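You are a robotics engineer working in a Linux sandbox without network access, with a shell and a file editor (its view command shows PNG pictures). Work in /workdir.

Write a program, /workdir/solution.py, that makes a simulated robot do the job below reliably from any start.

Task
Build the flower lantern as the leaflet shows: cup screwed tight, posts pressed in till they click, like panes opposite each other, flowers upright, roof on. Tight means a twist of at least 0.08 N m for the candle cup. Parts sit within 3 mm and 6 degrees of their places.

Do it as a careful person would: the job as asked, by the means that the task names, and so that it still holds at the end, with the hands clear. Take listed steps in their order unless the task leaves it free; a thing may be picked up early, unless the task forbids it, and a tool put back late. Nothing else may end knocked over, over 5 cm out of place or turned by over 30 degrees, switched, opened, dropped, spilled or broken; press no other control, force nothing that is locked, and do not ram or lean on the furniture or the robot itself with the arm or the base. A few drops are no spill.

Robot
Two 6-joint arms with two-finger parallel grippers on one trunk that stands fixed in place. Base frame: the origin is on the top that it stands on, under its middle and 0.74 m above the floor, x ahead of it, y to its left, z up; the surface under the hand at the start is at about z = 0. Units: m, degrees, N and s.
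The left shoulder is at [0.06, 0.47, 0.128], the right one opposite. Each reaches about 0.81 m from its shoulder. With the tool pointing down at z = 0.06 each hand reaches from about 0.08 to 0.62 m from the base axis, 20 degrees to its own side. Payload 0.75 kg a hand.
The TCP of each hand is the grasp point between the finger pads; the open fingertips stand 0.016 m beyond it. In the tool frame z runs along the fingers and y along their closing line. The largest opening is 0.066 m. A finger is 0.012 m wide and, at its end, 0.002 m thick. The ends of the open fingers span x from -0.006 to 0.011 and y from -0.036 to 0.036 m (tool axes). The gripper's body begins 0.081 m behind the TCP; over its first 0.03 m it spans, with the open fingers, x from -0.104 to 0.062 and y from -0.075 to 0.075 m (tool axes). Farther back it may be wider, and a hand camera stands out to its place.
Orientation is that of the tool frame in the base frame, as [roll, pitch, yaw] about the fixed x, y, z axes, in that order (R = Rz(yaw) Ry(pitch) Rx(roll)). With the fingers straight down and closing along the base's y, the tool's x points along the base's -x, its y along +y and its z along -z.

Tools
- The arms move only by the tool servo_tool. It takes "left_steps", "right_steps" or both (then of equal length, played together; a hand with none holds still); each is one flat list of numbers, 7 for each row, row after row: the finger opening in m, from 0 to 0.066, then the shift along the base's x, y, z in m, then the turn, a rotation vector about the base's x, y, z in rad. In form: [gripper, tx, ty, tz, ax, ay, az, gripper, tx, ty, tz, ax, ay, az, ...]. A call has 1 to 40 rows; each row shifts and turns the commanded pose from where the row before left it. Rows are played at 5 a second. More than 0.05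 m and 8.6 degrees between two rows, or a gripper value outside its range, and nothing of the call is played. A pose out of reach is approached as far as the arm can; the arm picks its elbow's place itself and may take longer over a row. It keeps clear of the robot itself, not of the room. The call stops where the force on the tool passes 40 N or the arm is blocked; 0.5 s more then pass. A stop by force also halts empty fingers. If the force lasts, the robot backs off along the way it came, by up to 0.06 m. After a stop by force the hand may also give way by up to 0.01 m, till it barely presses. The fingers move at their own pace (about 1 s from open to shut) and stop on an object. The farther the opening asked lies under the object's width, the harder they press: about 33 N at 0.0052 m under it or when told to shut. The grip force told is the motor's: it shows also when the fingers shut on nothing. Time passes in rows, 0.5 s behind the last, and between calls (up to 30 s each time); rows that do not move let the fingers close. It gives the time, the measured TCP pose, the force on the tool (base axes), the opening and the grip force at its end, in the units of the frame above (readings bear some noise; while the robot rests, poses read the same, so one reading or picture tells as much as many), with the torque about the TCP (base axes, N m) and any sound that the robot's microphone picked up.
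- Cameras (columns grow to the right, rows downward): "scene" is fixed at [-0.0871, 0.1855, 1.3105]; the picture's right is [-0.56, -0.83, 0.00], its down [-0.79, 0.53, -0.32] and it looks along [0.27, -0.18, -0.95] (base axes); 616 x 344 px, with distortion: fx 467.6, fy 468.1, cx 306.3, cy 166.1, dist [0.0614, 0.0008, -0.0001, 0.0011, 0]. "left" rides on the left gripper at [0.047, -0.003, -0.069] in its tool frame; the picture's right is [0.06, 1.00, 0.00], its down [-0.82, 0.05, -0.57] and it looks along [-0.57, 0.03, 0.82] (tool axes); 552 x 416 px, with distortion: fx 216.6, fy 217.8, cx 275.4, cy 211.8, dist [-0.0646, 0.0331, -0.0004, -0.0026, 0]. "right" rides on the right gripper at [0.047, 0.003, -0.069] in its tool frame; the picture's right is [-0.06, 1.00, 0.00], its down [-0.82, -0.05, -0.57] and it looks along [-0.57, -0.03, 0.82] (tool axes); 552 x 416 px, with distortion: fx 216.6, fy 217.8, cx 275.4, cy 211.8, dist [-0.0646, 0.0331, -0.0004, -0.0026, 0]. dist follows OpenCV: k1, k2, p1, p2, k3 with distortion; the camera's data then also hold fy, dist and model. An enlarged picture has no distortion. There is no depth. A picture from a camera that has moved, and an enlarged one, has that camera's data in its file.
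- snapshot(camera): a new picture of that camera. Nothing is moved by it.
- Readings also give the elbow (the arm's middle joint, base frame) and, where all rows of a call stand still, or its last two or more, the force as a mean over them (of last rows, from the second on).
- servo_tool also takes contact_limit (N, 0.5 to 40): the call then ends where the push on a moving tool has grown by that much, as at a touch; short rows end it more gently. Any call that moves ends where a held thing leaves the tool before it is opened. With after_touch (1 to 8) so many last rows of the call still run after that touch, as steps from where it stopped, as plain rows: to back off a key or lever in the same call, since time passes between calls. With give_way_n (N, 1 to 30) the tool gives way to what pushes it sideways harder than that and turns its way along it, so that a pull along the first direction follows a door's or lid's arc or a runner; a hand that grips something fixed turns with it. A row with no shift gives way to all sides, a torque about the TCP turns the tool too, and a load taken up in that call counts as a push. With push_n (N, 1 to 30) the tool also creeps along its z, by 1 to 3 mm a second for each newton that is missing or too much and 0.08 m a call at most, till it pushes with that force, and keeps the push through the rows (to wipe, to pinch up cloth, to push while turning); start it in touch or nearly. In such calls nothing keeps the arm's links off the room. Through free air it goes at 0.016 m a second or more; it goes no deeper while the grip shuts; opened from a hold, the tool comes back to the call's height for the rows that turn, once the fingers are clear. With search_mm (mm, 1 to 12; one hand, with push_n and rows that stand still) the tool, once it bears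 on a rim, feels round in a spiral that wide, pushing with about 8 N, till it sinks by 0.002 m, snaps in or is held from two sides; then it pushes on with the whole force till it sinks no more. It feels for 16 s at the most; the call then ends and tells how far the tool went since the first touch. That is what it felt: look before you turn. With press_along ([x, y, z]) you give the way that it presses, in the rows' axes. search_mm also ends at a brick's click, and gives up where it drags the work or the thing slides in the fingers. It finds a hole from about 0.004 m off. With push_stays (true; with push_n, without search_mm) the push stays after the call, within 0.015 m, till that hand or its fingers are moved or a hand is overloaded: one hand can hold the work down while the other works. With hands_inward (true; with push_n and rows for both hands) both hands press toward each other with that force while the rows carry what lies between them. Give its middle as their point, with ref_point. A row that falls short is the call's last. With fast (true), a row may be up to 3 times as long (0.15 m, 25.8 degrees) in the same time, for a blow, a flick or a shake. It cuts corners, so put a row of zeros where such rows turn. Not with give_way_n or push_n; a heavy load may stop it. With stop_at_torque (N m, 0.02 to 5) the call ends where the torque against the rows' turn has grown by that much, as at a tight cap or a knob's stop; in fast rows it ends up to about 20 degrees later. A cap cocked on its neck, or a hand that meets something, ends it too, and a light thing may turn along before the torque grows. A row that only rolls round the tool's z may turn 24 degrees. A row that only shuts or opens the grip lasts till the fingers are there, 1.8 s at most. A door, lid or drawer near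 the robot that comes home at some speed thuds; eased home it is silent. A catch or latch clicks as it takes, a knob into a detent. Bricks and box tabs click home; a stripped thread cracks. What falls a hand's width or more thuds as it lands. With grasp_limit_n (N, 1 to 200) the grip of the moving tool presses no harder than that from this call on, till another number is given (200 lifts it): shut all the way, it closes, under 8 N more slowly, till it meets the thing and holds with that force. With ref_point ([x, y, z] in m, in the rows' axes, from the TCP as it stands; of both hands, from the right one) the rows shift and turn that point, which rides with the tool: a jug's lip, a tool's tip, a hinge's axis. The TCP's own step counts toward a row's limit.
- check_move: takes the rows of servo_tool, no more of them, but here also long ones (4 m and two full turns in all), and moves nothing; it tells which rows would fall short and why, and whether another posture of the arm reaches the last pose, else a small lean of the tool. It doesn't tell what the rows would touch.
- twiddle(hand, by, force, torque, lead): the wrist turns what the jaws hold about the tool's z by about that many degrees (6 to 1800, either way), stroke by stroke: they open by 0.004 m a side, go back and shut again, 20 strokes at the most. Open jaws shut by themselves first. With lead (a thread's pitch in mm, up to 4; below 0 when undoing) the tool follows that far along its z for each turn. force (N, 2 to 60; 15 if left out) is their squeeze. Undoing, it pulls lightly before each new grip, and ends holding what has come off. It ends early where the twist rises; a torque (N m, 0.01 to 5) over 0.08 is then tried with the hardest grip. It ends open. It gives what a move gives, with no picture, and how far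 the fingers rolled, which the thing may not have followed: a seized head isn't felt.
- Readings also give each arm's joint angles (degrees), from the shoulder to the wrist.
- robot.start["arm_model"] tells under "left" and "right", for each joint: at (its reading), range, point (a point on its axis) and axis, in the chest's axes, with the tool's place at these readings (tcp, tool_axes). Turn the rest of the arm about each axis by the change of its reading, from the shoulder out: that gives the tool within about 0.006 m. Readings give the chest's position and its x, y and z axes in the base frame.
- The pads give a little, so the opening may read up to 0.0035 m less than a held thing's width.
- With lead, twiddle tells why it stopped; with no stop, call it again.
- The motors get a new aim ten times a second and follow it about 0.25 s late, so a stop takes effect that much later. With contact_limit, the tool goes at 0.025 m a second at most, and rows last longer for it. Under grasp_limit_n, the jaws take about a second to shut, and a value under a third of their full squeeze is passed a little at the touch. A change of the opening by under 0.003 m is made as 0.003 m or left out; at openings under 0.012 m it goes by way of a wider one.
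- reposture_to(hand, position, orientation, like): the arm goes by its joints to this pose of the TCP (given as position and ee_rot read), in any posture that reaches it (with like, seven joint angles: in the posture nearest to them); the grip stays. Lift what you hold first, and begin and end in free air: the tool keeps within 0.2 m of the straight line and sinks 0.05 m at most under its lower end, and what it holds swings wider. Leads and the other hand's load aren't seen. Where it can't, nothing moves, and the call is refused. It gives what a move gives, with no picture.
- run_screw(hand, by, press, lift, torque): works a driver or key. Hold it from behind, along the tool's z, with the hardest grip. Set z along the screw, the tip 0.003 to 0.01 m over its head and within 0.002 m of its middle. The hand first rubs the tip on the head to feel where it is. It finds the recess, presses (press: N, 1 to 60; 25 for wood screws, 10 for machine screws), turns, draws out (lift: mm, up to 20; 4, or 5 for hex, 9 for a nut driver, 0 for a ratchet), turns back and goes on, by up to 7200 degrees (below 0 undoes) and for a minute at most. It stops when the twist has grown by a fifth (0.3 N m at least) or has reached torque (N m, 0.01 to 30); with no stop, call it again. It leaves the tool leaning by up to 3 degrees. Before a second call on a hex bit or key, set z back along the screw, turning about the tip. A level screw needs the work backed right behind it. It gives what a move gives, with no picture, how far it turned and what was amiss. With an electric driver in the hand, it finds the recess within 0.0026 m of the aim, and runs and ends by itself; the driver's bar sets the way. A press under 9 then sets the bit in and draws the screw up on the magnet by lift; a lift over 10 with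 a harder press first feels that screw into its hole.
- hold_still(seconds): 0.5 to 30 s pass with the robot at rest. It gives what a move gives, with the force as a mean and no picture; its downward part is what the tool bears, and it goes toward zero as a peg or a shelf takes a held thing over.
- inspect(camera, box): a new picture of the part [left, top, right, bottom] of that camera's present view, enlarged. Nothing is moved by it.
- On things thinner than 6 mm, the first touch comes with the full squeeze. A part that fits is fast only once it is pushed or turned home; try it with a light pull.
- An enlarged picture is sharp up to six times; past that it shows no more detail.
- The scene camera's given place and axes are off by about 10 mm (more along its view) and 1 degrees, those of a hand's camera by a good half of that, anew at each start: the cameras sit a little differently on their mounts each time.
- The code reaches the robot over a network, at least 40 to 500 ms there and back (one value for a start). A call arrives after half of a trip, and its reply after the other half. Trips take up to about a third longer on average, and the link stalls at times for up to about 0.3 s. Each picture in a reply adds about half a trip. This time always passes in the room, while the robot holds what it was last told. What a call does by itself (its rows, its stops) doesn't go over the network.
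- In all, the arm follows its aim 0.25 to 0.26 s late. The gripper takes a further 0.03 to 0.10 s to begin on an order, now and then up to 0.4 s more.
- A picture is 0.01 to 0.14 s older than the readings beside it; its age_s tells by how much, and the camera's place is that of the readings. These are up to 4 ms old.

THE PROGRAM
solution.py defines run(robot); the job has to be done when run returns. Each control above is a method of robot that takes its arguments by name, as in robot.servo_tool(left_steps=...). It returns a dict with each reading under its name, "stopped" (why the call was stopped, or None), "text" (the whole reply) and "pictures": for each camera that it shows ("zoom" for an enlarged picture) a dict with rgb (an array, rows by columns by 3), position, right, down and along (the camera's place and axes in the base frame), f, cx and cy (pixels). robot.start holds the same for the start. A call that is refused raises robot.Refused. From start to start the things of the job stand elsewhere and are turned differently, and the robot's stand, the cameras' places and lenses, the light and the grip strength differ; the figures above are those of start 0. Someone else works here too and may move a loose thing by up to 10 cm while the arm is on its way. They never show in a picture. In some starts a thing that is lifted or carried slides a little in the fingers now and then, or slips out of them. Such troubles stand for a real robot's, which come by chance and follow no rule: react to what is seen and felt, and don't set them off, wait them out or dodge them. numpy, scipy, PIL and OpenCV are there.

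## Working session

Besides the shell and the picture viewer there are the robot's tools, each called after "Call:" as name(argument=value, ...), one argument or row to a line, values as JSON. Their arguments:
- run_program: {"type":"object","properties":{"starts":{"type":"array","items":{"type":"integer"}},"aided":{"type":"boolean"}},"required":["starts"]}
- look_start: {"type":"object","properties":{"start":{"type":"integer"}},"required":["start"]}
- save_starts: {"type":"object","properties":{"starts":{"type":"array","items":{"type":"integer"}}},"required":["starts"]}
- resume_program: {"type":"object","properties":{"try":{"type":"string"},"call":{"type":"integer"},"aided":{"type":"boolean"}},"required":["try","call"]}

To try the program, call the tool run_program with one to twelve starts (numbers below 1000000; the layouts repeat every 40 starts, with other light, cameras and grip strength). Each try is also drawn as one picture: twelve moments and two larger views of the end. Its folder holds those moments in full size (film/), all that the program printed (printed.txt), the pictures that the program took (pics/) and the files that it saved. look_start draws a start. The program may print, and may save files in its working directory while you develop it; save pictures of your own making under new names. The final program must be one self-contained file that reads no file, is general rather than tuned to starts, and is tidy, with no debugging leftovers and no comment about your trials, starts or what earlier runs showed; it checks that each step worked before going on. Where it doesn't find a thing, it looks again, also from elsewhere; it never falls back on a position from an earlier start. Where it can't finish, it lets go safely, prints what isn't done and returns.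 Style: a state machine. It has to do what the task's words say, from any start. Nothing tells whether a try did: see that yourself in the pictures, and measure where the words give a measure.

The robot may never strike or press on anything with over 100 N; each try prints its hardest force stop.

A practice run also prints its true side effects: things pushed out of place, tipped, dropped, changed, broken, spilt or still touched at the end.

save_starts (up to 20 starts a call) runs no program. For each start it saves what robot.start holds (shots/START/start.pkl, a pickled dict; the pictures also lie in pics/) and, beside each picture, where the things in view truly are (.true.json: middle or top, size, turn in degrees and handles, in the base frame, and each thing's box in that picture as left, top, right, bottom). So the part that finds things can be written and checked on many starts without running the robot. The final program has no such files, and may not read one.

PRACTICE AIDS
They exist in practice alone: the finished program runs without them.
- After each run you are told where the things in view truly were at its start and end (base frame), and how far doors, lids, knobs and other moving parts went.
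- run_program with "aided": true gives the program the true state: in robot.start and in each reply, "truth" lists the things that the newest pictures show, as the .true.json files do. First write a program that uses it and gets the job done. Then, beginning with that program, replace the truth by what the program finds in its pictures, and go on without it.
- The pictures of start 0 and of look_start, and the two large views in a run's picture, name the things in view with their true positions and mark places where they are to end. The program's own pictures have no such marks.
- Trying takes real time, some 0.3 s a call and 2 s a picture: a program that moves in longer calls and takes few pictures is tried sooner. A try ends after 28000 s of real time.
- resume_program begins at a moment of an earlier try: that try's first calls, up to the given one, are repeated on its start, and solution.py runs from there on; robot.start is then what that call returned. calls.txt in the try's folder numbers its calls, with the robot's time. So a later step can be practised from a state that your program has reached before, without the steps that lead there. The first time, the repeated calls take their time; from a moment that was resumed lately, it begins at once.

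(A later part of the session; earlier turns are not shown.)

```bash
cd /workdir && cat src/c_shapes.py src/d_things.py
```

```text
# ---------------------------------------------------------------- shapes

# How a material differs from what lies round it, in (lightness, redness, yellowness).
ANY = (0.0, 0.0, 0.0)
DARK = (-1.0, 0.0, 0.0)
SLATE = (-0.7, 0.0, -0.7)
WALNUT = (-0.35, 0.93, 0.0)
BRASS = (0.0, 0.25, 0.97)
BEECH = (0.0, 0.8, 0.6)
PAPER = (0.8, 0.0, -0.6)
FELT = (-0.3, -0.85, -0.45)


class Shape:
    """Points on the edges of a rigid thing, and the solids with which it hides other things."""

    def __init__(self):
        self.parts = []      # point, tangent, the two faces' normals, tint, crease weight, step, rank
        self.boxes = []      # centre, half sizes
        self.rods = []       # first end, second end, radius
        self.balls = np.zeros((0, 4))
        self.outlines = []   # rods whose outline is an edge, with their tint
        self._table = None

    def _add(self, points, tangents, first, second, tint, crease, step):
        n = len(points)
        rank = np.abs(np.arange(n) - n // 2)
        self.parts.append(np.column_stack([
            points, *(np.broadcast_to(np.array(v, float), (n, 3)) for v in (tangents, first, second, tint)),
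            np.full(n, crease), np.full(n, step), rank]))

    def edge(self, a, b, first, second, tint=ANY, crease=0.5):
        """A straight edge between two faces.  A negative crease weight marks the rim of a dark hole."""
        a, b = np.array(a, float), np.array(b, float)
        length = norm(b - a)
        n = max(1, int(length / MM - 0.537))
        at = (np.arange(n) - (n - 1) / 2) * MM + length / 2
        self._add(a + at[:, None] * unit(b - a), unit(b - a), first, second, tint, crease, MM)

    def ring(self, centre, axis, radius, tint=ANY, crease=0.5, hole=False):
        """The rim of a rod's end, or of a round hole, in a face that looks along the axis."""
        n = max(16, int(2 * np.pi * radius / MM))
        u = unit(np.cross(axis, EX if abs(axis[0]) < 0.9 else EY))
        a = np.arange(n)[:, None] * 2 * np.pi / n
        out = np.cos(a) * u + np.sin(a) * np.cross(axis, u)
        self._add(centre + radius * out, np.cross(axis, out), axis, -out if hole else out, tint, crease,
                  2 * np.pi * radius / n)

    def box(self, centre, size, tint=ANY, crease=0.5, edges=True, solid=True, skip=()):
        """A box; no edges are made on the faces in skip, given as (axis, sign)."""
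        centre, half = np.array(centre, float), np.array(size, float) / 2
        if solid:
            self.boxes.append((centre, half))
        for k, si, sj in itertools.product(range(3), (-1, 1), (-1, 1)) if edges else ():
            i, j = (k + 1) % 3, (k + 2) % 3
            if (i, si) not in skip and (j, sj) not in skip:
                first, second, along = si * np.eye(3)[i], sj * np.eye(3)[j], np.eye(3)[k] * half
                middle = centre + (first + second) * half
                self.edge(middle - along, middle + along, first, second, tint, crease)

    def square_hole(self, centre, size, tint=DARK, crease=-1.0):
        for inward in (EX, EY, -EX, -EY):
            middle, along = centre - inward * size / 2, np.cross(EZ, inward) * size / 2
            self.edge(middle - along, middle + along, EZ, inward, tint, crease)

    def rod(self, a, b, radius, tint=ANY, ends=(True, True), crease=0.5, solid=True):
        a, b = np.array(a, float), np.array(b, float)
        if solid:
            self.rods.append((a, b, radius))
        self.outlines.append((a, b, radius, tint))
        for end, other, wanted in ((a, b, ends[0]), (b, a, ends[1])):
            if wanted:
                self.ring(end, unit(end - other), radius, tint, crease)

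    @property
    def table(self):
        if self._table is None:
            self._table = np.vstack(self.parts) if self.parts else np.zeros((0, 18))
        return self._table

    def samples(self, eye, focal, gap):
        """The edge points that face an eye, about gap pixels apart.

        Gives points, tangents, the side on which the tint lies, tints and weights.
        """
        table = self.table
        for a, b, radius, tint in self.outlines:
            axis = unit(b - a)
            across = (eye - a) - axis * ((eye - a) @ axis)
            if norm(across) > radius * 1.05:
                cosine = radius / norm(across)
                for side in (-1, 1):
                    out = unit(across) * cosine + side * np.cross(axis, unit(across)) * np.sqrt(1 - cosine ** 2)
                    line = Shape()
                    line.edge(a + out * radius, b + out * radius, unit(across), unit(out - unit(across)), tint)
                    table = np.vstack([table, line.parts[0]])
        ray = eye - table[:, :3]
        distance = np.linalg.norm(ray, axis=1)
        ray /= distance[:, None]
        first, second = (ray * table[:, 6:9]).sum(1) > 0, (ray * table[:, 9:12]).sum(1) > 0
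        pixels = table[:, 16] * focal / distance * np.linalg.norm(np.cross(table[:, 3:6], ray), axis=1)
        stride = np.maximum(1, np.round(gap / (pixels + 1e-3)))
        hole = table[:, 15] < 0
        weight = np.where(hole, first * -table[:, 15], np.where(first & second, table[:, 15], 1.0 * (first | second)))
        keep = (weight > 0) & (table[:, 17] % stride == 0)
        inward = np.where(hole[:, None], table[:, 9:12], -np.where(first[:, None], table[:, 9:12], table[:, 6:9]))
        tint = table[:, 12:15] * (hole | (first != second))[:, None]
        return table[keep, :3], table[keep, 3:6], inward[keep], tint[keep], weight[keep]

    def hides(self, eye, points, grow=-0.3 * MM):
        """Which points lie behind this shape's solids; all in its own frame."""
        hidden = np.zeros(len(points), bool)
        ray = points - eye
        ray = np.where(np.abs(ray) < 1e-9, 1e-9, ray)
        for centre, half in self.boxes:
            a, b = (centre - half - grow - eye) / ray, (centre + half + grow - eye) / ray
            enter, leave = np.minimum(a, b).max(1), np.maximum(a, b).min(1)
            hidden |= (enter < leave) & (enter < 1) & (leave > 0)
        for a, b, radius in self.rods:
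            axis = unit(b - a)
            height, rise = (eye - a) @ axis, ray @ axis
            rise = np.where(np.abs(rise) < 1e-9, 1e-9, rise)
            off, run = (eye - a) - height * axis, ray - rise[:, None] * axis
            qa, qb = (run ** 2).sum(1) + 1e-15, run @ off
            square = qb ** 2 - qa * (off @ off - (radius + grow) ** 2)
            root = np.sqrt(np.maximum(square, 0))
            low, high = (-grow - height) / rise, (norm(b - a) + grow - height) / rise
            enter = np.maximum((-qb - root) / qa, np.minimum(low, high))
            leave = np.minimum((-qb + root) / qa, np.maximum(low, high))
            hidden |= (square > 0) & (enter < leave) & (enter < 1) & (leave > 0)
        if len(self.balls):
            centres, length = self.balls[:, :3] - eye, np.linalg.norm(ray, axis=1)[:, None]
            along = ray @ centres.T / length
            inside = (centres ** 2).sum(1) - along ** 2 < (1.2 * self.balls[:, 3]) ** 2
            hidden |= (inside & (along > 0) & (along < length)).any(1)
        return hidden


class Obstacles:
    """The solids of some bodies, stacked to tell quickly how far a set of balls is from them."""

    def __init__(self, bodies):
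        frames, halves, rounded, balls = [], [], [], [np.zeros((0, 4))]
        for body in bodies:
            for centre, half in body.shape.boxes:
                frames.append(inv(body.T @ shift(*centre)))
                halves.append(half)
                rounded.append(False)
            for a, b, radius in body.shape.rods:
                frames.append(inv(body.T @ shift(*(a + b) / 2) @ align(EZ, b - a)))
                halves.append((radius, radius, norm(b - a) / 2))
                rounded.append(True)
            balls.append(carry(body.T, body.shape.balls))
        self.frames, self.halves = np.reshape(frames, (-1, 4, 4)), np.reshape(halves, (-1, 3, 1))
        self.rounded, self.balls = np.array(rounded, bool), np.vstack(balls)

    def clearance(self, balls):
        local = np.abs(self.frames[:, :3, :3] @ balls[:, :3].T + self.frames[:, :3, 3:])
        local[self.rounded, 0] = np.hypot(local[self.rounded, 0], local[self.rounded, 1])
        local[self.rounded, 1] = 0
        beyond = local - self.halves
        distance = np.sqrt((np.maximum(beyond, 0) ** 2).sum(1)) + np.minimum(beyond.max(1), 0)
        between = cdist(self.balls[:, :3], balls[:, :3]) - self.balls[:, 3:]
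        return float((np.vstack([distance, between]) - balls[:, 3]).min())



# ---------------------------------------------------------------- the things of the job
# The board's frame lies on the table under the plinth's middle: x away from the robot, y to its left.
# A part's frame lies in the middle of its foot, with z up.

BOARD_TOP = 10.8 * MM
BOARD_HALF = np.array([140, 340]) * MM
PLINTH_TOP = 30.4 * MM
STUD_TOP = 38.6 * MM
PITCH = 48 * MM            # from the lantern's middle to a post, along x and along y
CORNERS = [(1, -1), (-1, -1), (1, 1), (-1, 1)]
RACK_PLACES = [np.array([x, 305]) * MM for x in (-85, -25, 35, 95)]
STAND_PLACES = [np.array(p) * MM for p in ((60, -155), (-60, -155), (60, -280), (-60, -280))]


def mm(*values):
    return np.array(values, float) * MM


def board_shape():
    """The felt's rim, with the rack and the stands that are fixed to it."""
    shape = Shape()
    for out, reach, half in ((EX, 140.4, 340), (-EX, 140.4, 340), (EY, 340.3, 140), (-EY, 340.3, 140)):
        middle, along = (out * reach + EZ * 9.9) * MM, np.cross(EZ, out) * half * MM
        shape.edge(middle - along, middle + along, EZ, -out, FELT, crease=-0.4)
    shape.box(mm(0, 0, 0), mm(280, 680, 2 * 10.8 - 1), edges=False)
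    shape.box(mm(5, 305, 16), mm(215, 35, 10.4), BEECH, crease=0.3)
    for x, y in STAND_PLACES:
        shape.box((x, y, 18.3 * MM), mm(23.7, 69.6, 15), BEECH, crease=0.3)
    return shape


def plinth_shape():
    shape = Shape()
    shape.box(mm(0, 0, 20.5), mm(130, 130, 19.5), SLATE)
    for x, y in CORNERS:
        shape.square_hole(np.array([x * PITCH, y * PITCH, PLINTH_TOP]), 10.2 * MM, crease=-1.5)
    shape.rod(EZ * PLINTH_TOP, mm(0, 0, 37.7), 3.05 * MM, BRASS, ends=(False, True))
    return shape


def cup_shape():
    shape = Shape()
    shape.rod(mm(0, 0, 9), mm(0, 0, 25.7), 22.75 * MM, BRASS)
    shape.rod(mm(0, 0, 0), mm(0, 0, 9), 14.1 * MM, BRASS, ends=(True, False))
    shape.ring(mm(0, 0, 25.7), EZ, 20.5 * MM, ANY, crease=-1.0, hole=True)
    return shape


def candle_shape():
    shape = Shape()
    shape.rod(mm(0, 0, 0), mm(0, 0, 52.2), 18.9 * MM, BRASS)
    shape.ring(mm(0, 0, 54.8), EZ, 17 * MM, BRASS)
    return shape


def post_shape():
    shape = Shape()
    shape.box(mm(0, 0, 69.4), mm(16, 16, 114.8), WALNUT, skip=[(2, -1), (2, 1)])
    for out, side in itertools.product((EX, EY, -EX, -EY), (-1, 1)):
        across = np.cross(EZ, out) * side
        lip, top = (out * 8 + across * 1.7) * MM, (out * 8 + EZ * 126.8) * MM
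        shape.edge(lip + mm(0, 0, 20), lip + mm(0, 0, 118), out, -across, DARK, crease=-0.7)
        shape.edge(top + across * 4.2 * MM, top + across * 7.9 * MM, EZ, out, WALNUT)
    shape.rod(mm(0, 0, 126.8), mm(0, 0, 137), 3.5 * MM, BRASS, ends=(False, True))
    shape.ring(mm(0, 0, 139), EZ, 1.75 * MM, BRASS)
    return shape


def pane_shape():
    shape = Shape()
    shape.box(mm(0, 0, 56), mm(3.05, 87.1, 112), PAPER, crease=0.1)
    return shape


def roof_shape():
    shape = Shape()
    shape.box(mm(0, 0, 4.7), mm(129.9, 129.9, 9.4), WALNUT)
    shape.square_hole(mm(0, 0, 9.4), 54 * MM, ANY)
    for x, y in CORNERS:
        shape.ring(np.array([x * PITCH, y * PITCH, 9.4 * MM]), EZ, 3.65 * MM, DARK, crease=-1.0, hole=True)
    shape.rod(mm(0, -22.1, 49.9), mm(0, 22.1, 49.9), 7.85 * MM)
    for side in (-1, 1):
        shape.rod(mm(0, side * 40.1, 9.4), mm(0, side * 40.1, 40), 2.15 * MM, BRASS, ends=(False, False))
    return shape


def finger_points(side, gap):
    """Corners of a finger in the tool's frame: those of its blade and those of its root."""
    blade = mm((8.8, 0, 14.7), (-1.1, 0, 14.7), (8.8, 1.4, 14.7), (-1.1, 1.4, 14.7), (17, 4, -27), (17, 20, -27),
               (-30, 8, -66), (-30, 36, -66), (5, 8, -66), (5, 36, -66))
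    arc = np.radians([-30, 0, 30, 60, 90, 130, 180])
    root = mm(*[(14 + 17 * np.sin(a), y, -46 + 17 * np.cos(a)) for a in arc for y in (3, 42)])
    return [(points + (0, gap / 2, 0)) * (1, side, 1) for points in (blade, root)]


def finger_shape(gap):
    """The straight parts of the fingers' outline, as the hand's own camera sees them."""
    shape = Shape()
    for side in (-1, 1):
        near, far, outer = finger_points(side, gap)[0][:3]
        for a, b, inward in ((outer, outer + mm(6.26, side * 14.33, -32), (-1, -side * 0.3, -0.6)),
                             (near, far, (0, side, -0.3)),
                             (far, far + mm(-19.82, side * 5.48, -55), (0.3, side, 0))):
            shape.edge(a, b, (0.57, 0, -0.82), unit(inward), DARK, crease=-1.0)
    return shape



@functools.lru_cache(maxsize=None)
def hand_balls(gap):
    """The gripper as balls in the tool's frame, for an opening in whole millimetres."""
    balls = [(50, 0, -80, 15), (30, 0, -85, 9), (-10, 0, -115, 36), (-60, 0, -125, 22), (-85, 6, -120, 26),
             (-85, -6, -120, 26), (-100, 6, -115, 23), (-100, -6, -115, 23), (0, 0, -160, 38), (0, 0, -200, 44)]
    balls += [(0, y, -85, 20) for y in np.linspace(-59, 59, 7)]
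    for side in (-1, 1):
        balls += [(x, side * (gap / 2 + 16), -62, 13) for x in (-7, 7)]
        for back in (1.2, 6, 12, 20, 29, 39, 50, 61):
            inner, outer = 0.1 * back, min(1.4 + 0.45 * back, 27)
            radius = (outer - inner) / 2
            balls += [(x, side * (gap / 2 + inner + radius), 14.7 - back, radius)
                      for x in np.linspace(-1.1 - 0.36 * back + radius, 8.8 + 0.33 * back - radius, 4)]
    return mm(*balls)
```

```bash
cd /workdir && cat src/e_vision.py
```

```text
# ---------------------------------------------------------------- pictures and edge fitting

class Body:
    """Something with a pose, and a covariance (in its own axes) that tells how well that is known."""

    def __init__(self, shape, T, cov=None):
        self.shape, self.T, self.cov = shape, T, cov


class View:
    """A picture, taken by the camera body eye."""

    def __init__(self, picture, eye):
        self.rgb, self.eye, self.hiders = picture['rgb'], eye, []
        self.focal = np.array([picture['f'], picture.get('fy', picture['f'])])
        self.centre = np.array([picture['cx'], picture['cy']])
        self.lens = np.array(picture.get('dist', np.zeros(5)), float)
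        self.height, self.width = self.rgb.shape[:2]
        self.blocked = np.zeros((self.height, self.width), np.uint8)
        mix = np.array([[0.3, 0.5, 0.2], [1.0, -1.0, 0.0], [0.35, 0.35, -0.7]], np.float32)
        self.colour = cv2.GaussianBlur(self.rgb.astype(np.float32) @ mix.T, (0, 0), 0.6)

    def pixels(self, points):
        """Where points given in the camera's frame lie in the picture."""
        depth = np.maximum(points[:, 2], 1e-4)
        x, y = points[:, 0] / depth, points[:, 1] / depth
        k1, k2, p1, p2, k3 = self.lens
        r2 = np.minimum(x * x + y * y, 9.0)
        gain = 1 + r2 * (k1 + r2 * (k2 + r2 * k3))
        return np.column_stack([x * gain + 2 * p1 * x * y + p2 * (r2 + 2 * x * x),
                                y * gain + p1 * (r2 + 2 * y * y) + 2 * p2 * x * y]) * self.focal + self.centre

    def project(self, points):
        return self.pixels(apply(inv(self.eye.T), np.reshape(points, (-1, 3))))

    def rays(self, pixels):
        """The directions, in the base frame, in which pixels look."""
        matrix = np.array([[self.focal[0], 0, self.centre[0]], [0, self.focal[1], self.centre[1]], [0, 0, 1]])
        flat = cv2.undistortPoints(np.array(pixels, float).reshape(-1, 1, 2), matrix, self.lens).reshape(-1, 2)
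        return unit(np.column_stack([flat, np.ones(len(flat))])) @ self.eye.T[:3, :3].T

    def on_level(self, pixels, z):
        """The points at height z that pixels show."""
        rays, origin = self.rays(pixels), self.eye.T[:3, 3]
        return origin + rays * ((z - origin[2]) / np.minimum(rays[:, 2], -1e-3))[:, None]

    def clear(self, pixels, border=3):
        """Which pixels lie in the picture and are not behind a finger."""
        u, v = np.clip(np.round(pixels), -1, 1e4).astype(int).T
        inside = (u >= border) & (v >= border) & (u < self.width - border) & (v < self.height - border)
        return inside & (self.blocked[v * inside, u * inside] == 0)

    def block(self, points, margin):
        """Marks the convex outline of points, given in the camera's frame, as not to be used."""
        points = points[points[:, 2] > 4 * MM]
        if len(points) >= 3:
            flat = points[:, :2] / points[:, 2:]
            corners = flat[cv2.convexHull(flat.astype(np.float32), returnPoints=False).ravel()]
            rim = np.vstack([np.linspace(a, b, 12, endpoint=False) for a, b in zip(corners, np.roll(corners, -1, 0))])
            outline = np.clip(self.pixels(np.column_stack([rim, np.ones(len(rim))])), -2e4, 2e4)
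            outline = np.round(outline).astype(np.int32)
            cv2.fillPoly(self.blocked, [outline], 1)
            cv2.polylines(self.blocked, [outline], True, 1, max(1, int(2 * margin)))

    def read(self, pixels, image=None):
        pixels = pixels.astype(np.float32)
        return cv2.remap(self.colour if image is None else image, pixels[..., 0], pixels[..., 1], cv2.INTER_LINEAR,
                         borderMode=cv2.BORDER_REPLICATE)


class Match:
    """A body's edge points in one view, each with the picture's edges that could belong to it."""

    PEAKS = 5

    def __init__(self, view, body, hiders, gap=4.0):
        self.view, self.body = view, body
        to_camera = inv(view.eye.T) @ body.T
        eye = inv(to_camera)[:3, 3]
        points, tangents, inward, tint, weight = body.shape.samples(eye, view.focal[0], gap)
        seen = apply(to_camera, points)
        keep = (seen[:, 2] > 15 * MM) & view.clear(view.pixels(seen))
        for other in dict.fromkeys((body, *hiders, *view.hiders)) if keep.any() else ():
            to_other = inv(other.T) @ body.T
            keep[keep] = ~other.shape.hides(apply(to_other, eye), apply(to_other, points[keep]))
        self.points, self.tint, self.weight, seen = points[keep], tint[keep], weight[keep], seen[keep]
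        self.at = view.pixels(seen)
        along = unit(view.pixels(seen + 1e-5 * tangents[keep] @ to_camera[:3, :3].T) - self.at)
        self.normal = along[:, ::-1] * (1, -1)
        side = view.pixels(seen + 1e-5 * inward[keep] @ to_camera[:3, :3].T) - self.at
        self.normal *= np.where((self.normal * side).sum(1) < 0, -1, 1)[:, None]
        self.offsets = self.strength = None

    def linear(self):
        """How far each point has moved across its edge, and how that changes with the body's and the eye's pose."""
        to_camera = inv(self.view.eye.T) @ self.body.T
        seen = apply(to_camera, self.points)
        at = self.view.pixels(seen)
        slope = np.column_stack([((self.view.pixels(seen + 1e-6 * e) - at) * self.normal).sum(1) * 1e6
                                 for e in np.eye(3)])
        own = slope @ to_camera[:3, :3]
        return (((at - self.at) * self.normal).sum(1), np.hstack([own, np.cross(self.points, own)]),
                -np.hstack([slope, np.cross(seen, slope)]))

    def search(self, reach):
        """Finds the strongest changes of colour within reach pixels across each edge point."""
        n, far = len(self.at), int(np.ceil(reach.max())) + 2
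        steps = np.arange(-far, far + 1.0)
        line = self.at[:, None] + steps[None, :, None] * self.normal[:, None]
        along = self.normal[:, None, ::-1] * (1.2, -1.2)
        profile = (self.view.read(line) + self.view.read(line + along) + self.view.read(line - along)) / 3
        change = np.gradient(profile, axis=1) / (0.35 + profile[..., :1] / 200)
        size = np.linalg.norm(change, axis=2) + 1e-6
        agree = (change * self.tint[:, None]).sum(2) / size
        usable = self.view.clear(line.reshape(-1, 2), 1).reshape(n, -1) & (np.abs(steps) <= reach[:, None])
        left, middle, right = size[:, :-2], size[:, 1:-1], size[:, 2:]
        peak = (middle > left) & (middle >= right) & usable[:, 1:-1]
        fraction = 0.5 * (left - right) / np.minimum(left - 2 * middle + right, -1e-6)
        favour = np.where(self.tint.any(1)[:, None], np.clip(0.6 + 1.2 * agree[:, 1:-1], 0.1, 1), 0.8)
        strength = peak * favour * middle ** 2 / (middle ** 2 + 25) * (0.6 + 0.4 * middle / (middle + 20))
        best = np.argsort(-strength, axis=1)[:, :self.PEAKS]
        self.strength = np.take_along_axis(strength, best, 1)
        self.offsets = np.take_along_axis(steps[1:-1] + np.clip(fraction, -0.5, 0.5), best, 1)


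class Fit:
    """Moves the free bodies (cameras among them) till their edges lie on those of the pictures.

    pairs lists (view, body).  Afterwards support[body] is the share of a body's edge points that found an edge.
    """

    NOISE = 1.0      # pixels, for one edge point
    STRAY = 0.08     # strength of "no edge here"

    def __init__(self, pairs, free, hiders=(), rounds=2, tries=1200):
        self.pairs, self.free, self.hiders = pairs, list(free), hiders
        self.prior = [body.T.copy() for body in self.free]
        size = 6 * len(self.free)
        self.cov = np.zeros((size, size))
        for k, body in enumerate(self.free):
            self.cov[6 * k:6 * k + 6, 6 * k:6 * k + 6] = body.cov + 1e-12 * np.eye(6)
        self.stiffness = np.linalg.inv(self.cov)
        self.information = np.zeros((size, size))
        self.support, self.count, self.matches = {}, {}, []
        for k in range(rounds + 1):
            if not self._match(wide=k == 0):
                break
            if k == 0:
                self._move(self._explore(tries))
            else:
                for width in (1.5, 0.7) if k == 1 else (0.7,):
                    self._linearise()
                    self._move(self._settle(np.zeros(size), [width] * 3))
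        self._report()

    def _match(self, wide):
        matches = [Match(view, body, self.hiders, 6.0 if wide else 4.0) for view, body in self.pairs]
        self.matches = [m for m in matches if len(m.at)]
        if not self.matches:
            return False
        self._linearise()
        doubt = np.sqrt(((self.slopes @ self.cov) * self.slopes).sum(1))
        self.doubt = float(np.median(doubt))
        reach = np.clip(3 * doubt + 3, 4, 70) if wide else np.clip(3 * doubt + 3, 4, 6)
        for match, part in zip(self.matches, np.split(reach, np.cumsum([len(m.at) for m in self.matches])[:-1])):
            match.search(part)
        self.offsets = np.vstack([m.offsets for m in self.matches])
        self.strength = np.vstack([m.strength for m in self.matches])
        self.weight = np.concatenate([m.weight for m in self.matches])
        return True

    def _linearise(self):
        gone, rows = [], []
        for match in self.matches:
            distance, by_body, by_eye = match.linear()
            row = np.zeros((len(distance), 6 * len(self.free)))
            for k, body in enumerate(self.free):
                row[:, 6 * k:6 * k + 6] += (body is match.body) * by_body + (body is match.view.eye) * by_eye
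            gone.append(distance)
            rows.append(row)
        self.gone, self.slopes = np.concatenate(gone), np.vstack(rows)
        self.drift = np.concatenate([as_six(inv(T) @ body.T) for T, body in zip(self.prior, self.free)])

    def _likeness(self, step, width):
        miss = self.offsets - (self.gone + self.slopes @ step)[:, None]
        return self.strength * np.exp(-0.5 * (miss / width) ** 2), miss

    def _score(self, step, width):
        like = self._likeness(step, width)[0].max(1)
        off = self.drift + step
        return self.weight @ np.log1p(like / self.STRAY) / 4 - 0.5 * off @ self.stiffness @ off

    def _settle(self, step, widths):
        for width in widths:
            like, miss = self._likeness(step, width)
            total = like.sum(1)
            weight = self.weight * total / (total + self.STRAY) / max(self.NOISE, width) ** 2
            pull = (like * miss).sum(1) / (total + 1e-12)
            self.information = self.slopes.T @ (self.slopes * weight[:, None])
            step = step + np.linalg.solve(self.information + self.stiffness,
                                          self.slopes.T @ (weight * pull) - self.stiffness @ (self.drift + step))
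        return step

    def _explore(self, tries):
        """Tries many poses drawn from the prior, settles the best of them and keeps the winner."""
        size = len(self.drift)
        first = float(np.clip(self.doubt / 3, 1.2, 6.0))
        grid = np.arange(-80.0, 81.0)
        table = (self.strength[..., None] * np.exp(-0.5 * ((self.offsets[..., None] - grid) / first) ** 2)).max(1)
        table = (np.log1p(table / self.STRAY) * self.weight[:, None]).astype(np.float32)
        draws = np.random.default_rng(0).normal(size=(tries, size)) * 1.2
        steps = draws @ np.linalg.cholesky(self.cov).T
        index = np.clip(np.round(steps @ self.slopes.T + 80), 0, 160).astype(int)
        scores = table[np.arange(len(table)), index].sum(1) / 4 - 0.25 * (draws ** 2).sum(1)
        widths = np.repeat(np.geomspace(first, 1.0, 4), 2)
        seeds = [np.zeros(size), *steps[np.argsort(-scores)[:8]]]
        return max((self._settle(seed, widths) for seed in seeds), key=lambda step: self._score(step, 1.0))

    def _move(self, step):
        for k, body in enumerate(self.free):
            body.T = body.T @ nudge(step[6 * k:6 * k + 6])

    def _report(self):
        self.posterior = np.linalg.inv(self.information + self.stiffness)
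        for _, body in self.pairs:
            self.support[body], self.count[body] = 0.0, 0.0
        if self.matches:
            self._linearise()
            like = self._likeness(np.zeros(len(self.drift)), 1.0)[0].max(1)
            found = np.split(like > 0.2, np.cumsum([len(m.at) for m in self.matches])[:-1])
            for match, hits in zip(self.matches, found):
                match.found = hits
                self.support[match.body] += match.weight @ hits
                self.count[match.body] += match.weight.sum()
        for body in self.support:
            self.support[body] /= max(self.count[body], 1.0)

    def covariance(self, body):
        k = 6 * self.free.index(body)
        return self.posterior[k:k + 6, k:k + 6]

    def seen_by(self, eye):
        """The weight of the edge points that a camera found, and of those that it should have."""
        own = [match for match in self.matches if match.view.eye is eye]
        return sum(match.weight @ match.found for match in own), sum(match.weight.sum() for match in own)

    def evidence(self, body):
        """The pose and covariance that the pictures alone give a body, with its prior taken out."""
        stiffness = np.linalg.inv(body.cov)
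        cov = np.linalg.inv(np.linalg.inv(self.covariance(body)) - stiffness + np.linalg.inv(spread(5 * MM, 1.5)))
        step = as_six(inv(self.prior[self.free.index(body)]) @ body.T)
        return body.T @ nudge(cov @ stiffness @ step), 2 * cov
```

```bash
cd /workdir && cat src/f_arm.py src/g_scene.py
```

```text
# ---------------------------------------------------------------- arms

OPEN = 66 * MM


class Trouble(Exception):
    """A step did not work out."""


def camera_pose(picture):
    u, _, v = np.linalg.svd(np.column_stack([picture['right'], picture['down'], picture['along']]))
    return pose(u @ v, picture['position'])


class Arm:
    """An arm with its camera.  Poses given to it are true ones: it learns how far its readings are off.

    The errors are those of the shoulder's pose, of the six joints' zeros and of the camera's mount.
    """

    PRIOR = np.r_[mm(12, 12, 6), np.array([0.4, 0.4, 3, 1, 0.7, 0.5, 3, 1.5, 3]) * DEG,
                  mm(0.5, 0.5, 0.5), np.ones(3) * 0.15 * DEG]
    JITTER = spread(0.25 * MM, 0.05)
    LEVERS = np.array([0.55, 0.55, 0.45, 0.2, 0.25, 0.15])

    def __init__(self, robot, hand):
        self.robot, self.hand = robot, hand
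        self.kin = Kinematics(robot.start, hand)
        self.errors, self.cov, self.base = np.zeros(18), np.diag(self.PRIOR ** 2), np.eye(4)
        self.sightings = []
        self.opening = OPEN
        self.held = self.grip = self.aim = None
        self.sag = np.zeros(6)
        self.note(robot.start)
        self.told_mount = inv(self.read) @ camera_pose(robot.start['pictures'][hand])
        self.seen_mount = self.told_mount
        self.take_command()

    def note(self, reply):
        turned = Rotation.from_euler('xyz', reply[self.hand + '_ee_rot'], degrees=True)
        self.q = np.radians(reply[self.hand + '_joint angles'])[Kinematics.JOINTS]
        self.gap, self.push = reply[self.hand + '_finger_gap'], reply[self.hand + '_ft_force'][2]
        self.twist = reply[self.hand + '_torque'][2]
        self.heard = str(reply.get('heard', ''))
        self.note_pose(pose(turned.as_matrix(), reply[self.hand + '_position']))

    def note_pose(self, read):
        finer = self.kin.inverse(read)
        self.read = read
        if finer is not None and np.abs(finer - self.q).max() < 3 * DEG:
            self.q = finer

    def call(self, control, **arguments):
        reply = getattr(self.robot, control)(**arguments)
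        self.note(reply)
        return reply

    # -- where the arm truly is

    @property
    def mount(self):
        return self.seen_mount @ nudge(self.errors[12:])

    @property
    def tool(self):
        return self.tool_at(self.q)

    def tool_at(self, q):
        return self.base @ self.kin.forward(q + self.errors[6:12])

    def joints(self, T):
        """The readings at which the tool truly has this pose, or None."""
        q = self.kin.inverse(inv(self.base) @ T)
        return None if q is None else q - self.errors[6:12]

    def eye_at(self, q):
        """The camera's pose, and how it changes (in its own axes) with each of the errors."""
        T, points, axes = self.kin.chain(q + self.errors[6:12])
        eye = self.base @ T @ self.mount
        points = np.vstack([[self.kin.shoulder] * 3, points])
        axes = np.vstack([np.eye(3), axes]) @ self.base[:3, :3].T
        slopes = np.zeros((6, 18))
        slopes[:3, :3] = eye[:3, :3].T
        slopes[:3, 3:12] = (np.cross(axes, eye[:3, 3] - apply(self.base, points)) @ eye[:3, :3]).T
        slopes[3:, 3:12] = (axes @ eye[:3, :3]).T
        slopes[:, 12:] = np.eye(6)
        return eye, slopes

    def eye(self, q):
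        T, slopes = self.eye_at(q)
        eye = Body(None, T, slopes @ self.cov @ slopes.T + self.JITTER)
        eye.arm, eye.q = self, q
        return eye

    def learn(self):
        """Fits the errors to the sightings: joint readings, the camera's pose as seen, and its covariance."""
        for _ in range(3):
            stiffness = np.diag(self.PRIOR ** -2)
            pull = -stiffness @ self.errors
            for q, seen, cov in self.sightings:
                eye, slopes = self.eye_at(q)
                miss = as_six(inv(eye) @ seen)
                weight = np.linalg.inv(cov + self.JITTER + 0.1 * slopes @ self.cov @ slopes.T)
                trust = 1 / (1 + miss @ weight @ miss / 20)
                weight = np.linalg.inv(cov + self.JITTER) * trust
                stiffness += slopes.T @ weight @ slopes
                pull += slopes.T @ weight @ miss
            self.cov = np.linalg.inv(stiffness)
            self.errors = self.errors + self.cov @ pull
            self.base = shift(*self.kin.shoulder) @ nudge(self.errors[:6]) @ shift(*-self.kin.shoulder)

    def balls(self, q, gap):
        """The gripper, the forearm and the upper half of the upper arm as balls."""
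        T, points, _ = self.kin.chain(q + self.errors[6:12])
        links = np.vstack([np.linspace(points[3], points[2], 7)[1:], np.linspace(points[2], points[1], 7)[1:4]])
        return carry(self.base, np.vstack([carry(T, hand_balls(round(gap / MM))),
                                           np.column_stack([links, np.full(len(links), 42 * MM)])]))

    def body(self, postures=None):
        """The arm as an obstacle, as it stands or in the given postures."""
        shape = Shape()
        shape.balls = np.vstack([self.balls(q, self.gap) for q in postures or [self.q]])
        return Body(shape, np.eye(4))

    # -- pictures

    def picture(self, box=None):
        if box is None:
            reply = self.robot.snapshot(camera=self.hand)
        else:
            reply = self.robot.inspect(camera=self.hand, box=[int(round(side)) for side in box])
        picture = next(iter(reply['pictures'].values()))
        self.note_pose(camera_pose(picture) @ inv(self.told_mount))
        return picture

    def view(self, picture, eye, gap):
        view = View(picture, eye)
        for side in (-1, 1):
            for points in finger_points(side, gap):
                view.block(apply(inv(self.mount), points), 3 * view.focal[0] / 216)
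        return view

    # -- moves

    def take_command(self):
        """Commands the pose that the arm has, so that the commanded pose is known from here on."""
        start = self.robot.start
        self.aim = self.read
        try:
            self.call('reposture_to', hand=self.hand, position=start[self.hand + '_position'],
                      orientation=start[self.hand + '_ee_rot'], like=start[self.hand + '_joint angles'])
        except self.robot.Refused:
            pass

    @property
    def lag(self):
        """How far each joint's command is ahead of its reading."""
        aimed = self.kin.inverse(self.aim)
        return self.sag if aimed is None else (aimed - self.q + np.pi) % (2 * np.pi) - np.pi

    def play(self, aims, still=0, **options):
        """Leads the commanded pose through the given poses."""
        aims = [*aims] + [[self.aim, *aims][-1]] * still
        for first in range(0, len(aims), 40):
            chunk = aims[first:first + 40]
            steps = [float(value) for A, B in zip([self.aim, *chunk], chunk)
                     for value in (self.opening, *(B[:3, 3] - A[:3, 3]), *rotvec(B @ inv(A)))]
            reply = self.call('servo_tool', **{self.hand + '_steps': steps}, **options)
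            self.aim = self.read if reply['stopped'] else chunk[-1]
            if reply['stopped']:
                break
        return reply

    def move(self, aims, still=0):
        stopped = self.play(aims, still)['stopped']
        if stopped:
            raise Trouble(stopped)

    def step(self, change, pace=12 * MM, still=0):
        """Changes the joints' commands; the commanded pose goes straight, by about pace in each row."""
        goal = self.kin.forward(self.q + self.lag + change)
        distance, turned = apart(self.aim, goal)
        n = int(max(distance / pace, turned / 5)) + 1
        self.move([blend(self.aim, goal, k / n) for k in range(1, n + 1)], still)

    def line(self, T, pace=12 * MM, still=0):
        """Moves the tool straight to a pose."""
        q = self.joints(T)
        if q is None:
            raise Trouble('a pose is out of reach')
        self.step(q - self.q, pace, still)

    def roll(self, degrees, pace, **options):
        """Turns the tool about its own z, by about pace degrees in each row."""
        n = int(abs(degrees) / pace) + 1
        return self.play([self.aim @ turn(EZ, degrees * k / n) for k in range(1, n + 1)], **options)

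    def follow(self, postures):
        """Moves the joints through the given postures."""
        aims, postures = [], [self.q + self.lag] + [q + self.sag for q in postures]
        for a, b in zip(postures, postures[1:]):
            n = int(max(np.abs(b - a) @ self.LEVERS / (40 * MM), np.abs(b - a).sum() / (8 * DEG))) + 1
            aims += [self.kin.forward(a + (b - a) * k / n) for k in range(1, n + 1)]
        self.move(aims, still=1)
        self.sag += 0.3 * (np.clip(self.lag, -2 * DEG, 2 * DEG) - self.sag)

    def miss(self, T, points):
        """How far the worst of some points (in the tool's frame) is off sideways, and their mean height error."""
        off = apply(self.tool, points) - apply(T, points)
        return np.linalg.norm(off[:, :2], axis=1).max(), off[:, 2].mean()

    def settle(self, T, points=((0, 0, 0),), sideways=1 * MM, upright=2 * MM, tries=12):
        """Repeats the move to a pose till the soft joints have come near enough."""
        for _ in range(tries):
            across, height = self.miss(T, points)
            if across < sideways and abs(height) < upright:
                return True
            self.line(raised(T, height) if abs(height) < upright else T)
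        return False

    def relax(self):
        """Takes back the part of the command that only strains against something."""
        self.step(self.sag - self.lag)

    def set_fingers(self, opening):
        self.opening = opening
        self.play([], still=2)


# ---------------------------------------------------------------- the scene

class Kind:
    """What the parts of one kind have in common.

    width is their size between the fingers and opening that of the fingers round them.  At the height entry
    over its seat a part can first touch the lantern, and below the height guided it is surely on its way in.
    """

    def __init__(self, name, shape, height, width, opening, entry, guided):
        self.name, self.shape = name, shape
        self.height, self.width, self.opening, self.entry, self.guided = mm(height, width, opening, entry, guided)
        self.balls = np.column_stack([shape.table[::11, :3], np.zeros(len(shape.table[::11]))])


CUP = Kind('cup', cup_shape(), height=26, width=45.5, opening=66, entry=8.2, guided=5.5)
CANDLE = Kind('candle', candle_shape(), height=56, width=38, opening=62, entry=15, guided=9)
POST = Kind('post', post_shape(), height=139, width=16, opening=38, entry=11.5, guided=8)
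PANE = Kind('pane', pane_shape(), height=112, width=3, opening=22, entry=128, guided=108)
ROOF = Kind('roof', roof_shape(), height=58, width=16, opening=42, entry=12.2, guided=7)


class Part(Body):
    """A part of the lantern; stored in the rack or a stand, loose, or fitted with its seat on the plinth."""

    def __init__(self, kind, T, cov, name=None):
        super().__init__(kind.shape, T, cov)
        self.kind, self.name, self.seat, self.stored = kind, name or kind.name, None, False

    @property
    def middle(self):
        return apply(self.T, EZ * self.kind.height / 2)


class Scene:
    """All that is known of the things on the table, kept up to date from the hand cameras."""

    CREEP = spread(mm(0.2, 0.2, 0.02), np.array([0.01, 0.01, 0.15]))

    def __init__(self, robot):
        self.arms = [Arm(robot, 'left'), Arm(robot, 'right')]
        self.board = self.plinth = None
        self.parts = []

    def jolt(self):
        """Notes that the plinth, which lies loose, may have been pushed."""
        self.plinth.cov = spread(mm(3, 3, 0.02), np.array([0.01, 0.01, 4]))

    def other(self, arm):
        return self.arms[arm is self.arms[0]]

    def bodies(self):
        for arm in self.arms:
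            if arm.held:
                arm.held.T = arm.tool @ arm.grip
        for part in self.parts:
            if part.seat is not None:
                part.T = self.plinth.T @ part.seat
        return [self.board, self.plinth, *self.parts]

    def surroundings(self, near=()):
        """The table, the robot's own feet, and the zones of the leaflet and of the neighbouring work.

        The zones draw back from the points in near, which are known to be free.
        """
        fixed, leaflet, beside = Shape(), Shape(), Shape()
        fixed.box((0, 0, -0.5), (4, 4, 1), edges=False)
        fixed.rod((-0.01, 0, 0), (-0.03, 0, 1), 50 * MM)
        for arm in self.arms:
            fixed.rod(arm.kin.shoulder * (1, 1, 0), arm.kin.shoulder + mm(0, 0, 30), 75 * MM)
        near = apply(inv(self.board.T), np.reshape(near, (-1, 3)))
        foot, border = max([150 * MM, *(near[:, 0] + 30 * MM)]), max([385 * MM, *(near[:, 1] + 55 * MM)])
        leaflet.box((0.1, 0.2, 0.15), (0.2, 1.2, 0.3), edges=False)
        beside.box((0, border + 0.2, 0), (0.3, 0.4, 0.12), edges=False)
        return [Body(fixed, np.eye(4)), Body(leaflet, self.board.T @ shift(foot) @ turn(EY, 27)),
                Body(beside, self.board.T)]

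    def obstacles(self, without=(), extra=(), near=()):
        return Obstacles([body for body in self.bodies() if body not in without] + self.surroundings(near) + [*extra])

    def zoom_box(self, view, points):
        """A box of the picture's own proportions round some points, or None if enlarging it is no use."""
        pixels = view.project(points)
        pixels = pixels[view.clear(pixels)]
        if len(pixels) < 3:
            return None
        size = np.array([view.width, view.height])
        share = max(((np.ptp(pixels, axis=0) + 24) / size).max(), 1 / 5)
        corner = np.clip((pixels.min(0) + pixels.max(0) - size * share) / 2, 0, size * (1 - share))
        return np.r_[corner, corner + size * share] if share < 0.75 else None

    def shoot(self, arms, focus=None):
        """New pictures from these arms, with enlarged ones of the points in focus."""
        views = []
        for arm in arms:
            picture = arm.picture()
            eye = arm.eye(arm.q)
            own = [arm.view(picture, eye, arm.gap)]
            box = None if focus is None else self.zoom_box(own[0], focus)
            if box is not None:
                own.append(arm.view(arm.picture(box), eye, arm.gap))
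            for view in own:
                view.hiders = [self.other(arm).body()]
            views += own
        return views

    def calibrate(self, views, tries=1500):
        """Finds the cameras' poses from the board and the plinth, and lets the arms learn from them."""
        marks = [self.board, self.plinth] + [part for part in self.parts if part.stored]
        eyes, before = list(dict.fromkeys(view.eye for view in views)), self.plinth.T
        fit = Fit(list(itertools.product(views, marks)), [*eyes, self.plinth], self.bodies(), tries=tries)
        if fit.support[self.plinth] > 0.5 and fit.count[self.plinth] > 30:
            self.plinth.cov = fit.covariance(self.plinth) + self.CREEP
        else:
            self.plinth.T = before
        for eye, prior in zip(eyes, fit.prior):
            found, count = fit.seen_by(eye)
            if count > 60 and found > 0.55 * count:
                eye.arm.sightings.append((eye.q, *fit.evidence(eye)))
                eye.arm.learn()
                eye.cov = fit.covariance(eye)
            else:
                eye.T = prior
        return fit

    def look(self, arms, focus=None):
        views = self.shoot(arms, focus)
        self.calibrate(views)
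        return views

    def measure(self, part, views, cov, tries=1500):
        """Fits a part to calibrated views, from where it is thought to be.  Gives the fitted body and its fit."""
        hiders = [body for body in self.bodies() if body is not part]
        body = Body(part.shape, part.T, cov)
        fit = Fit([(view, body) for view in views], [body], hiders, tries=tries)
        body.cov = fit.covariance(body)
        body.support, body.count = fit.support[body], fit.count[body]
        return body
```

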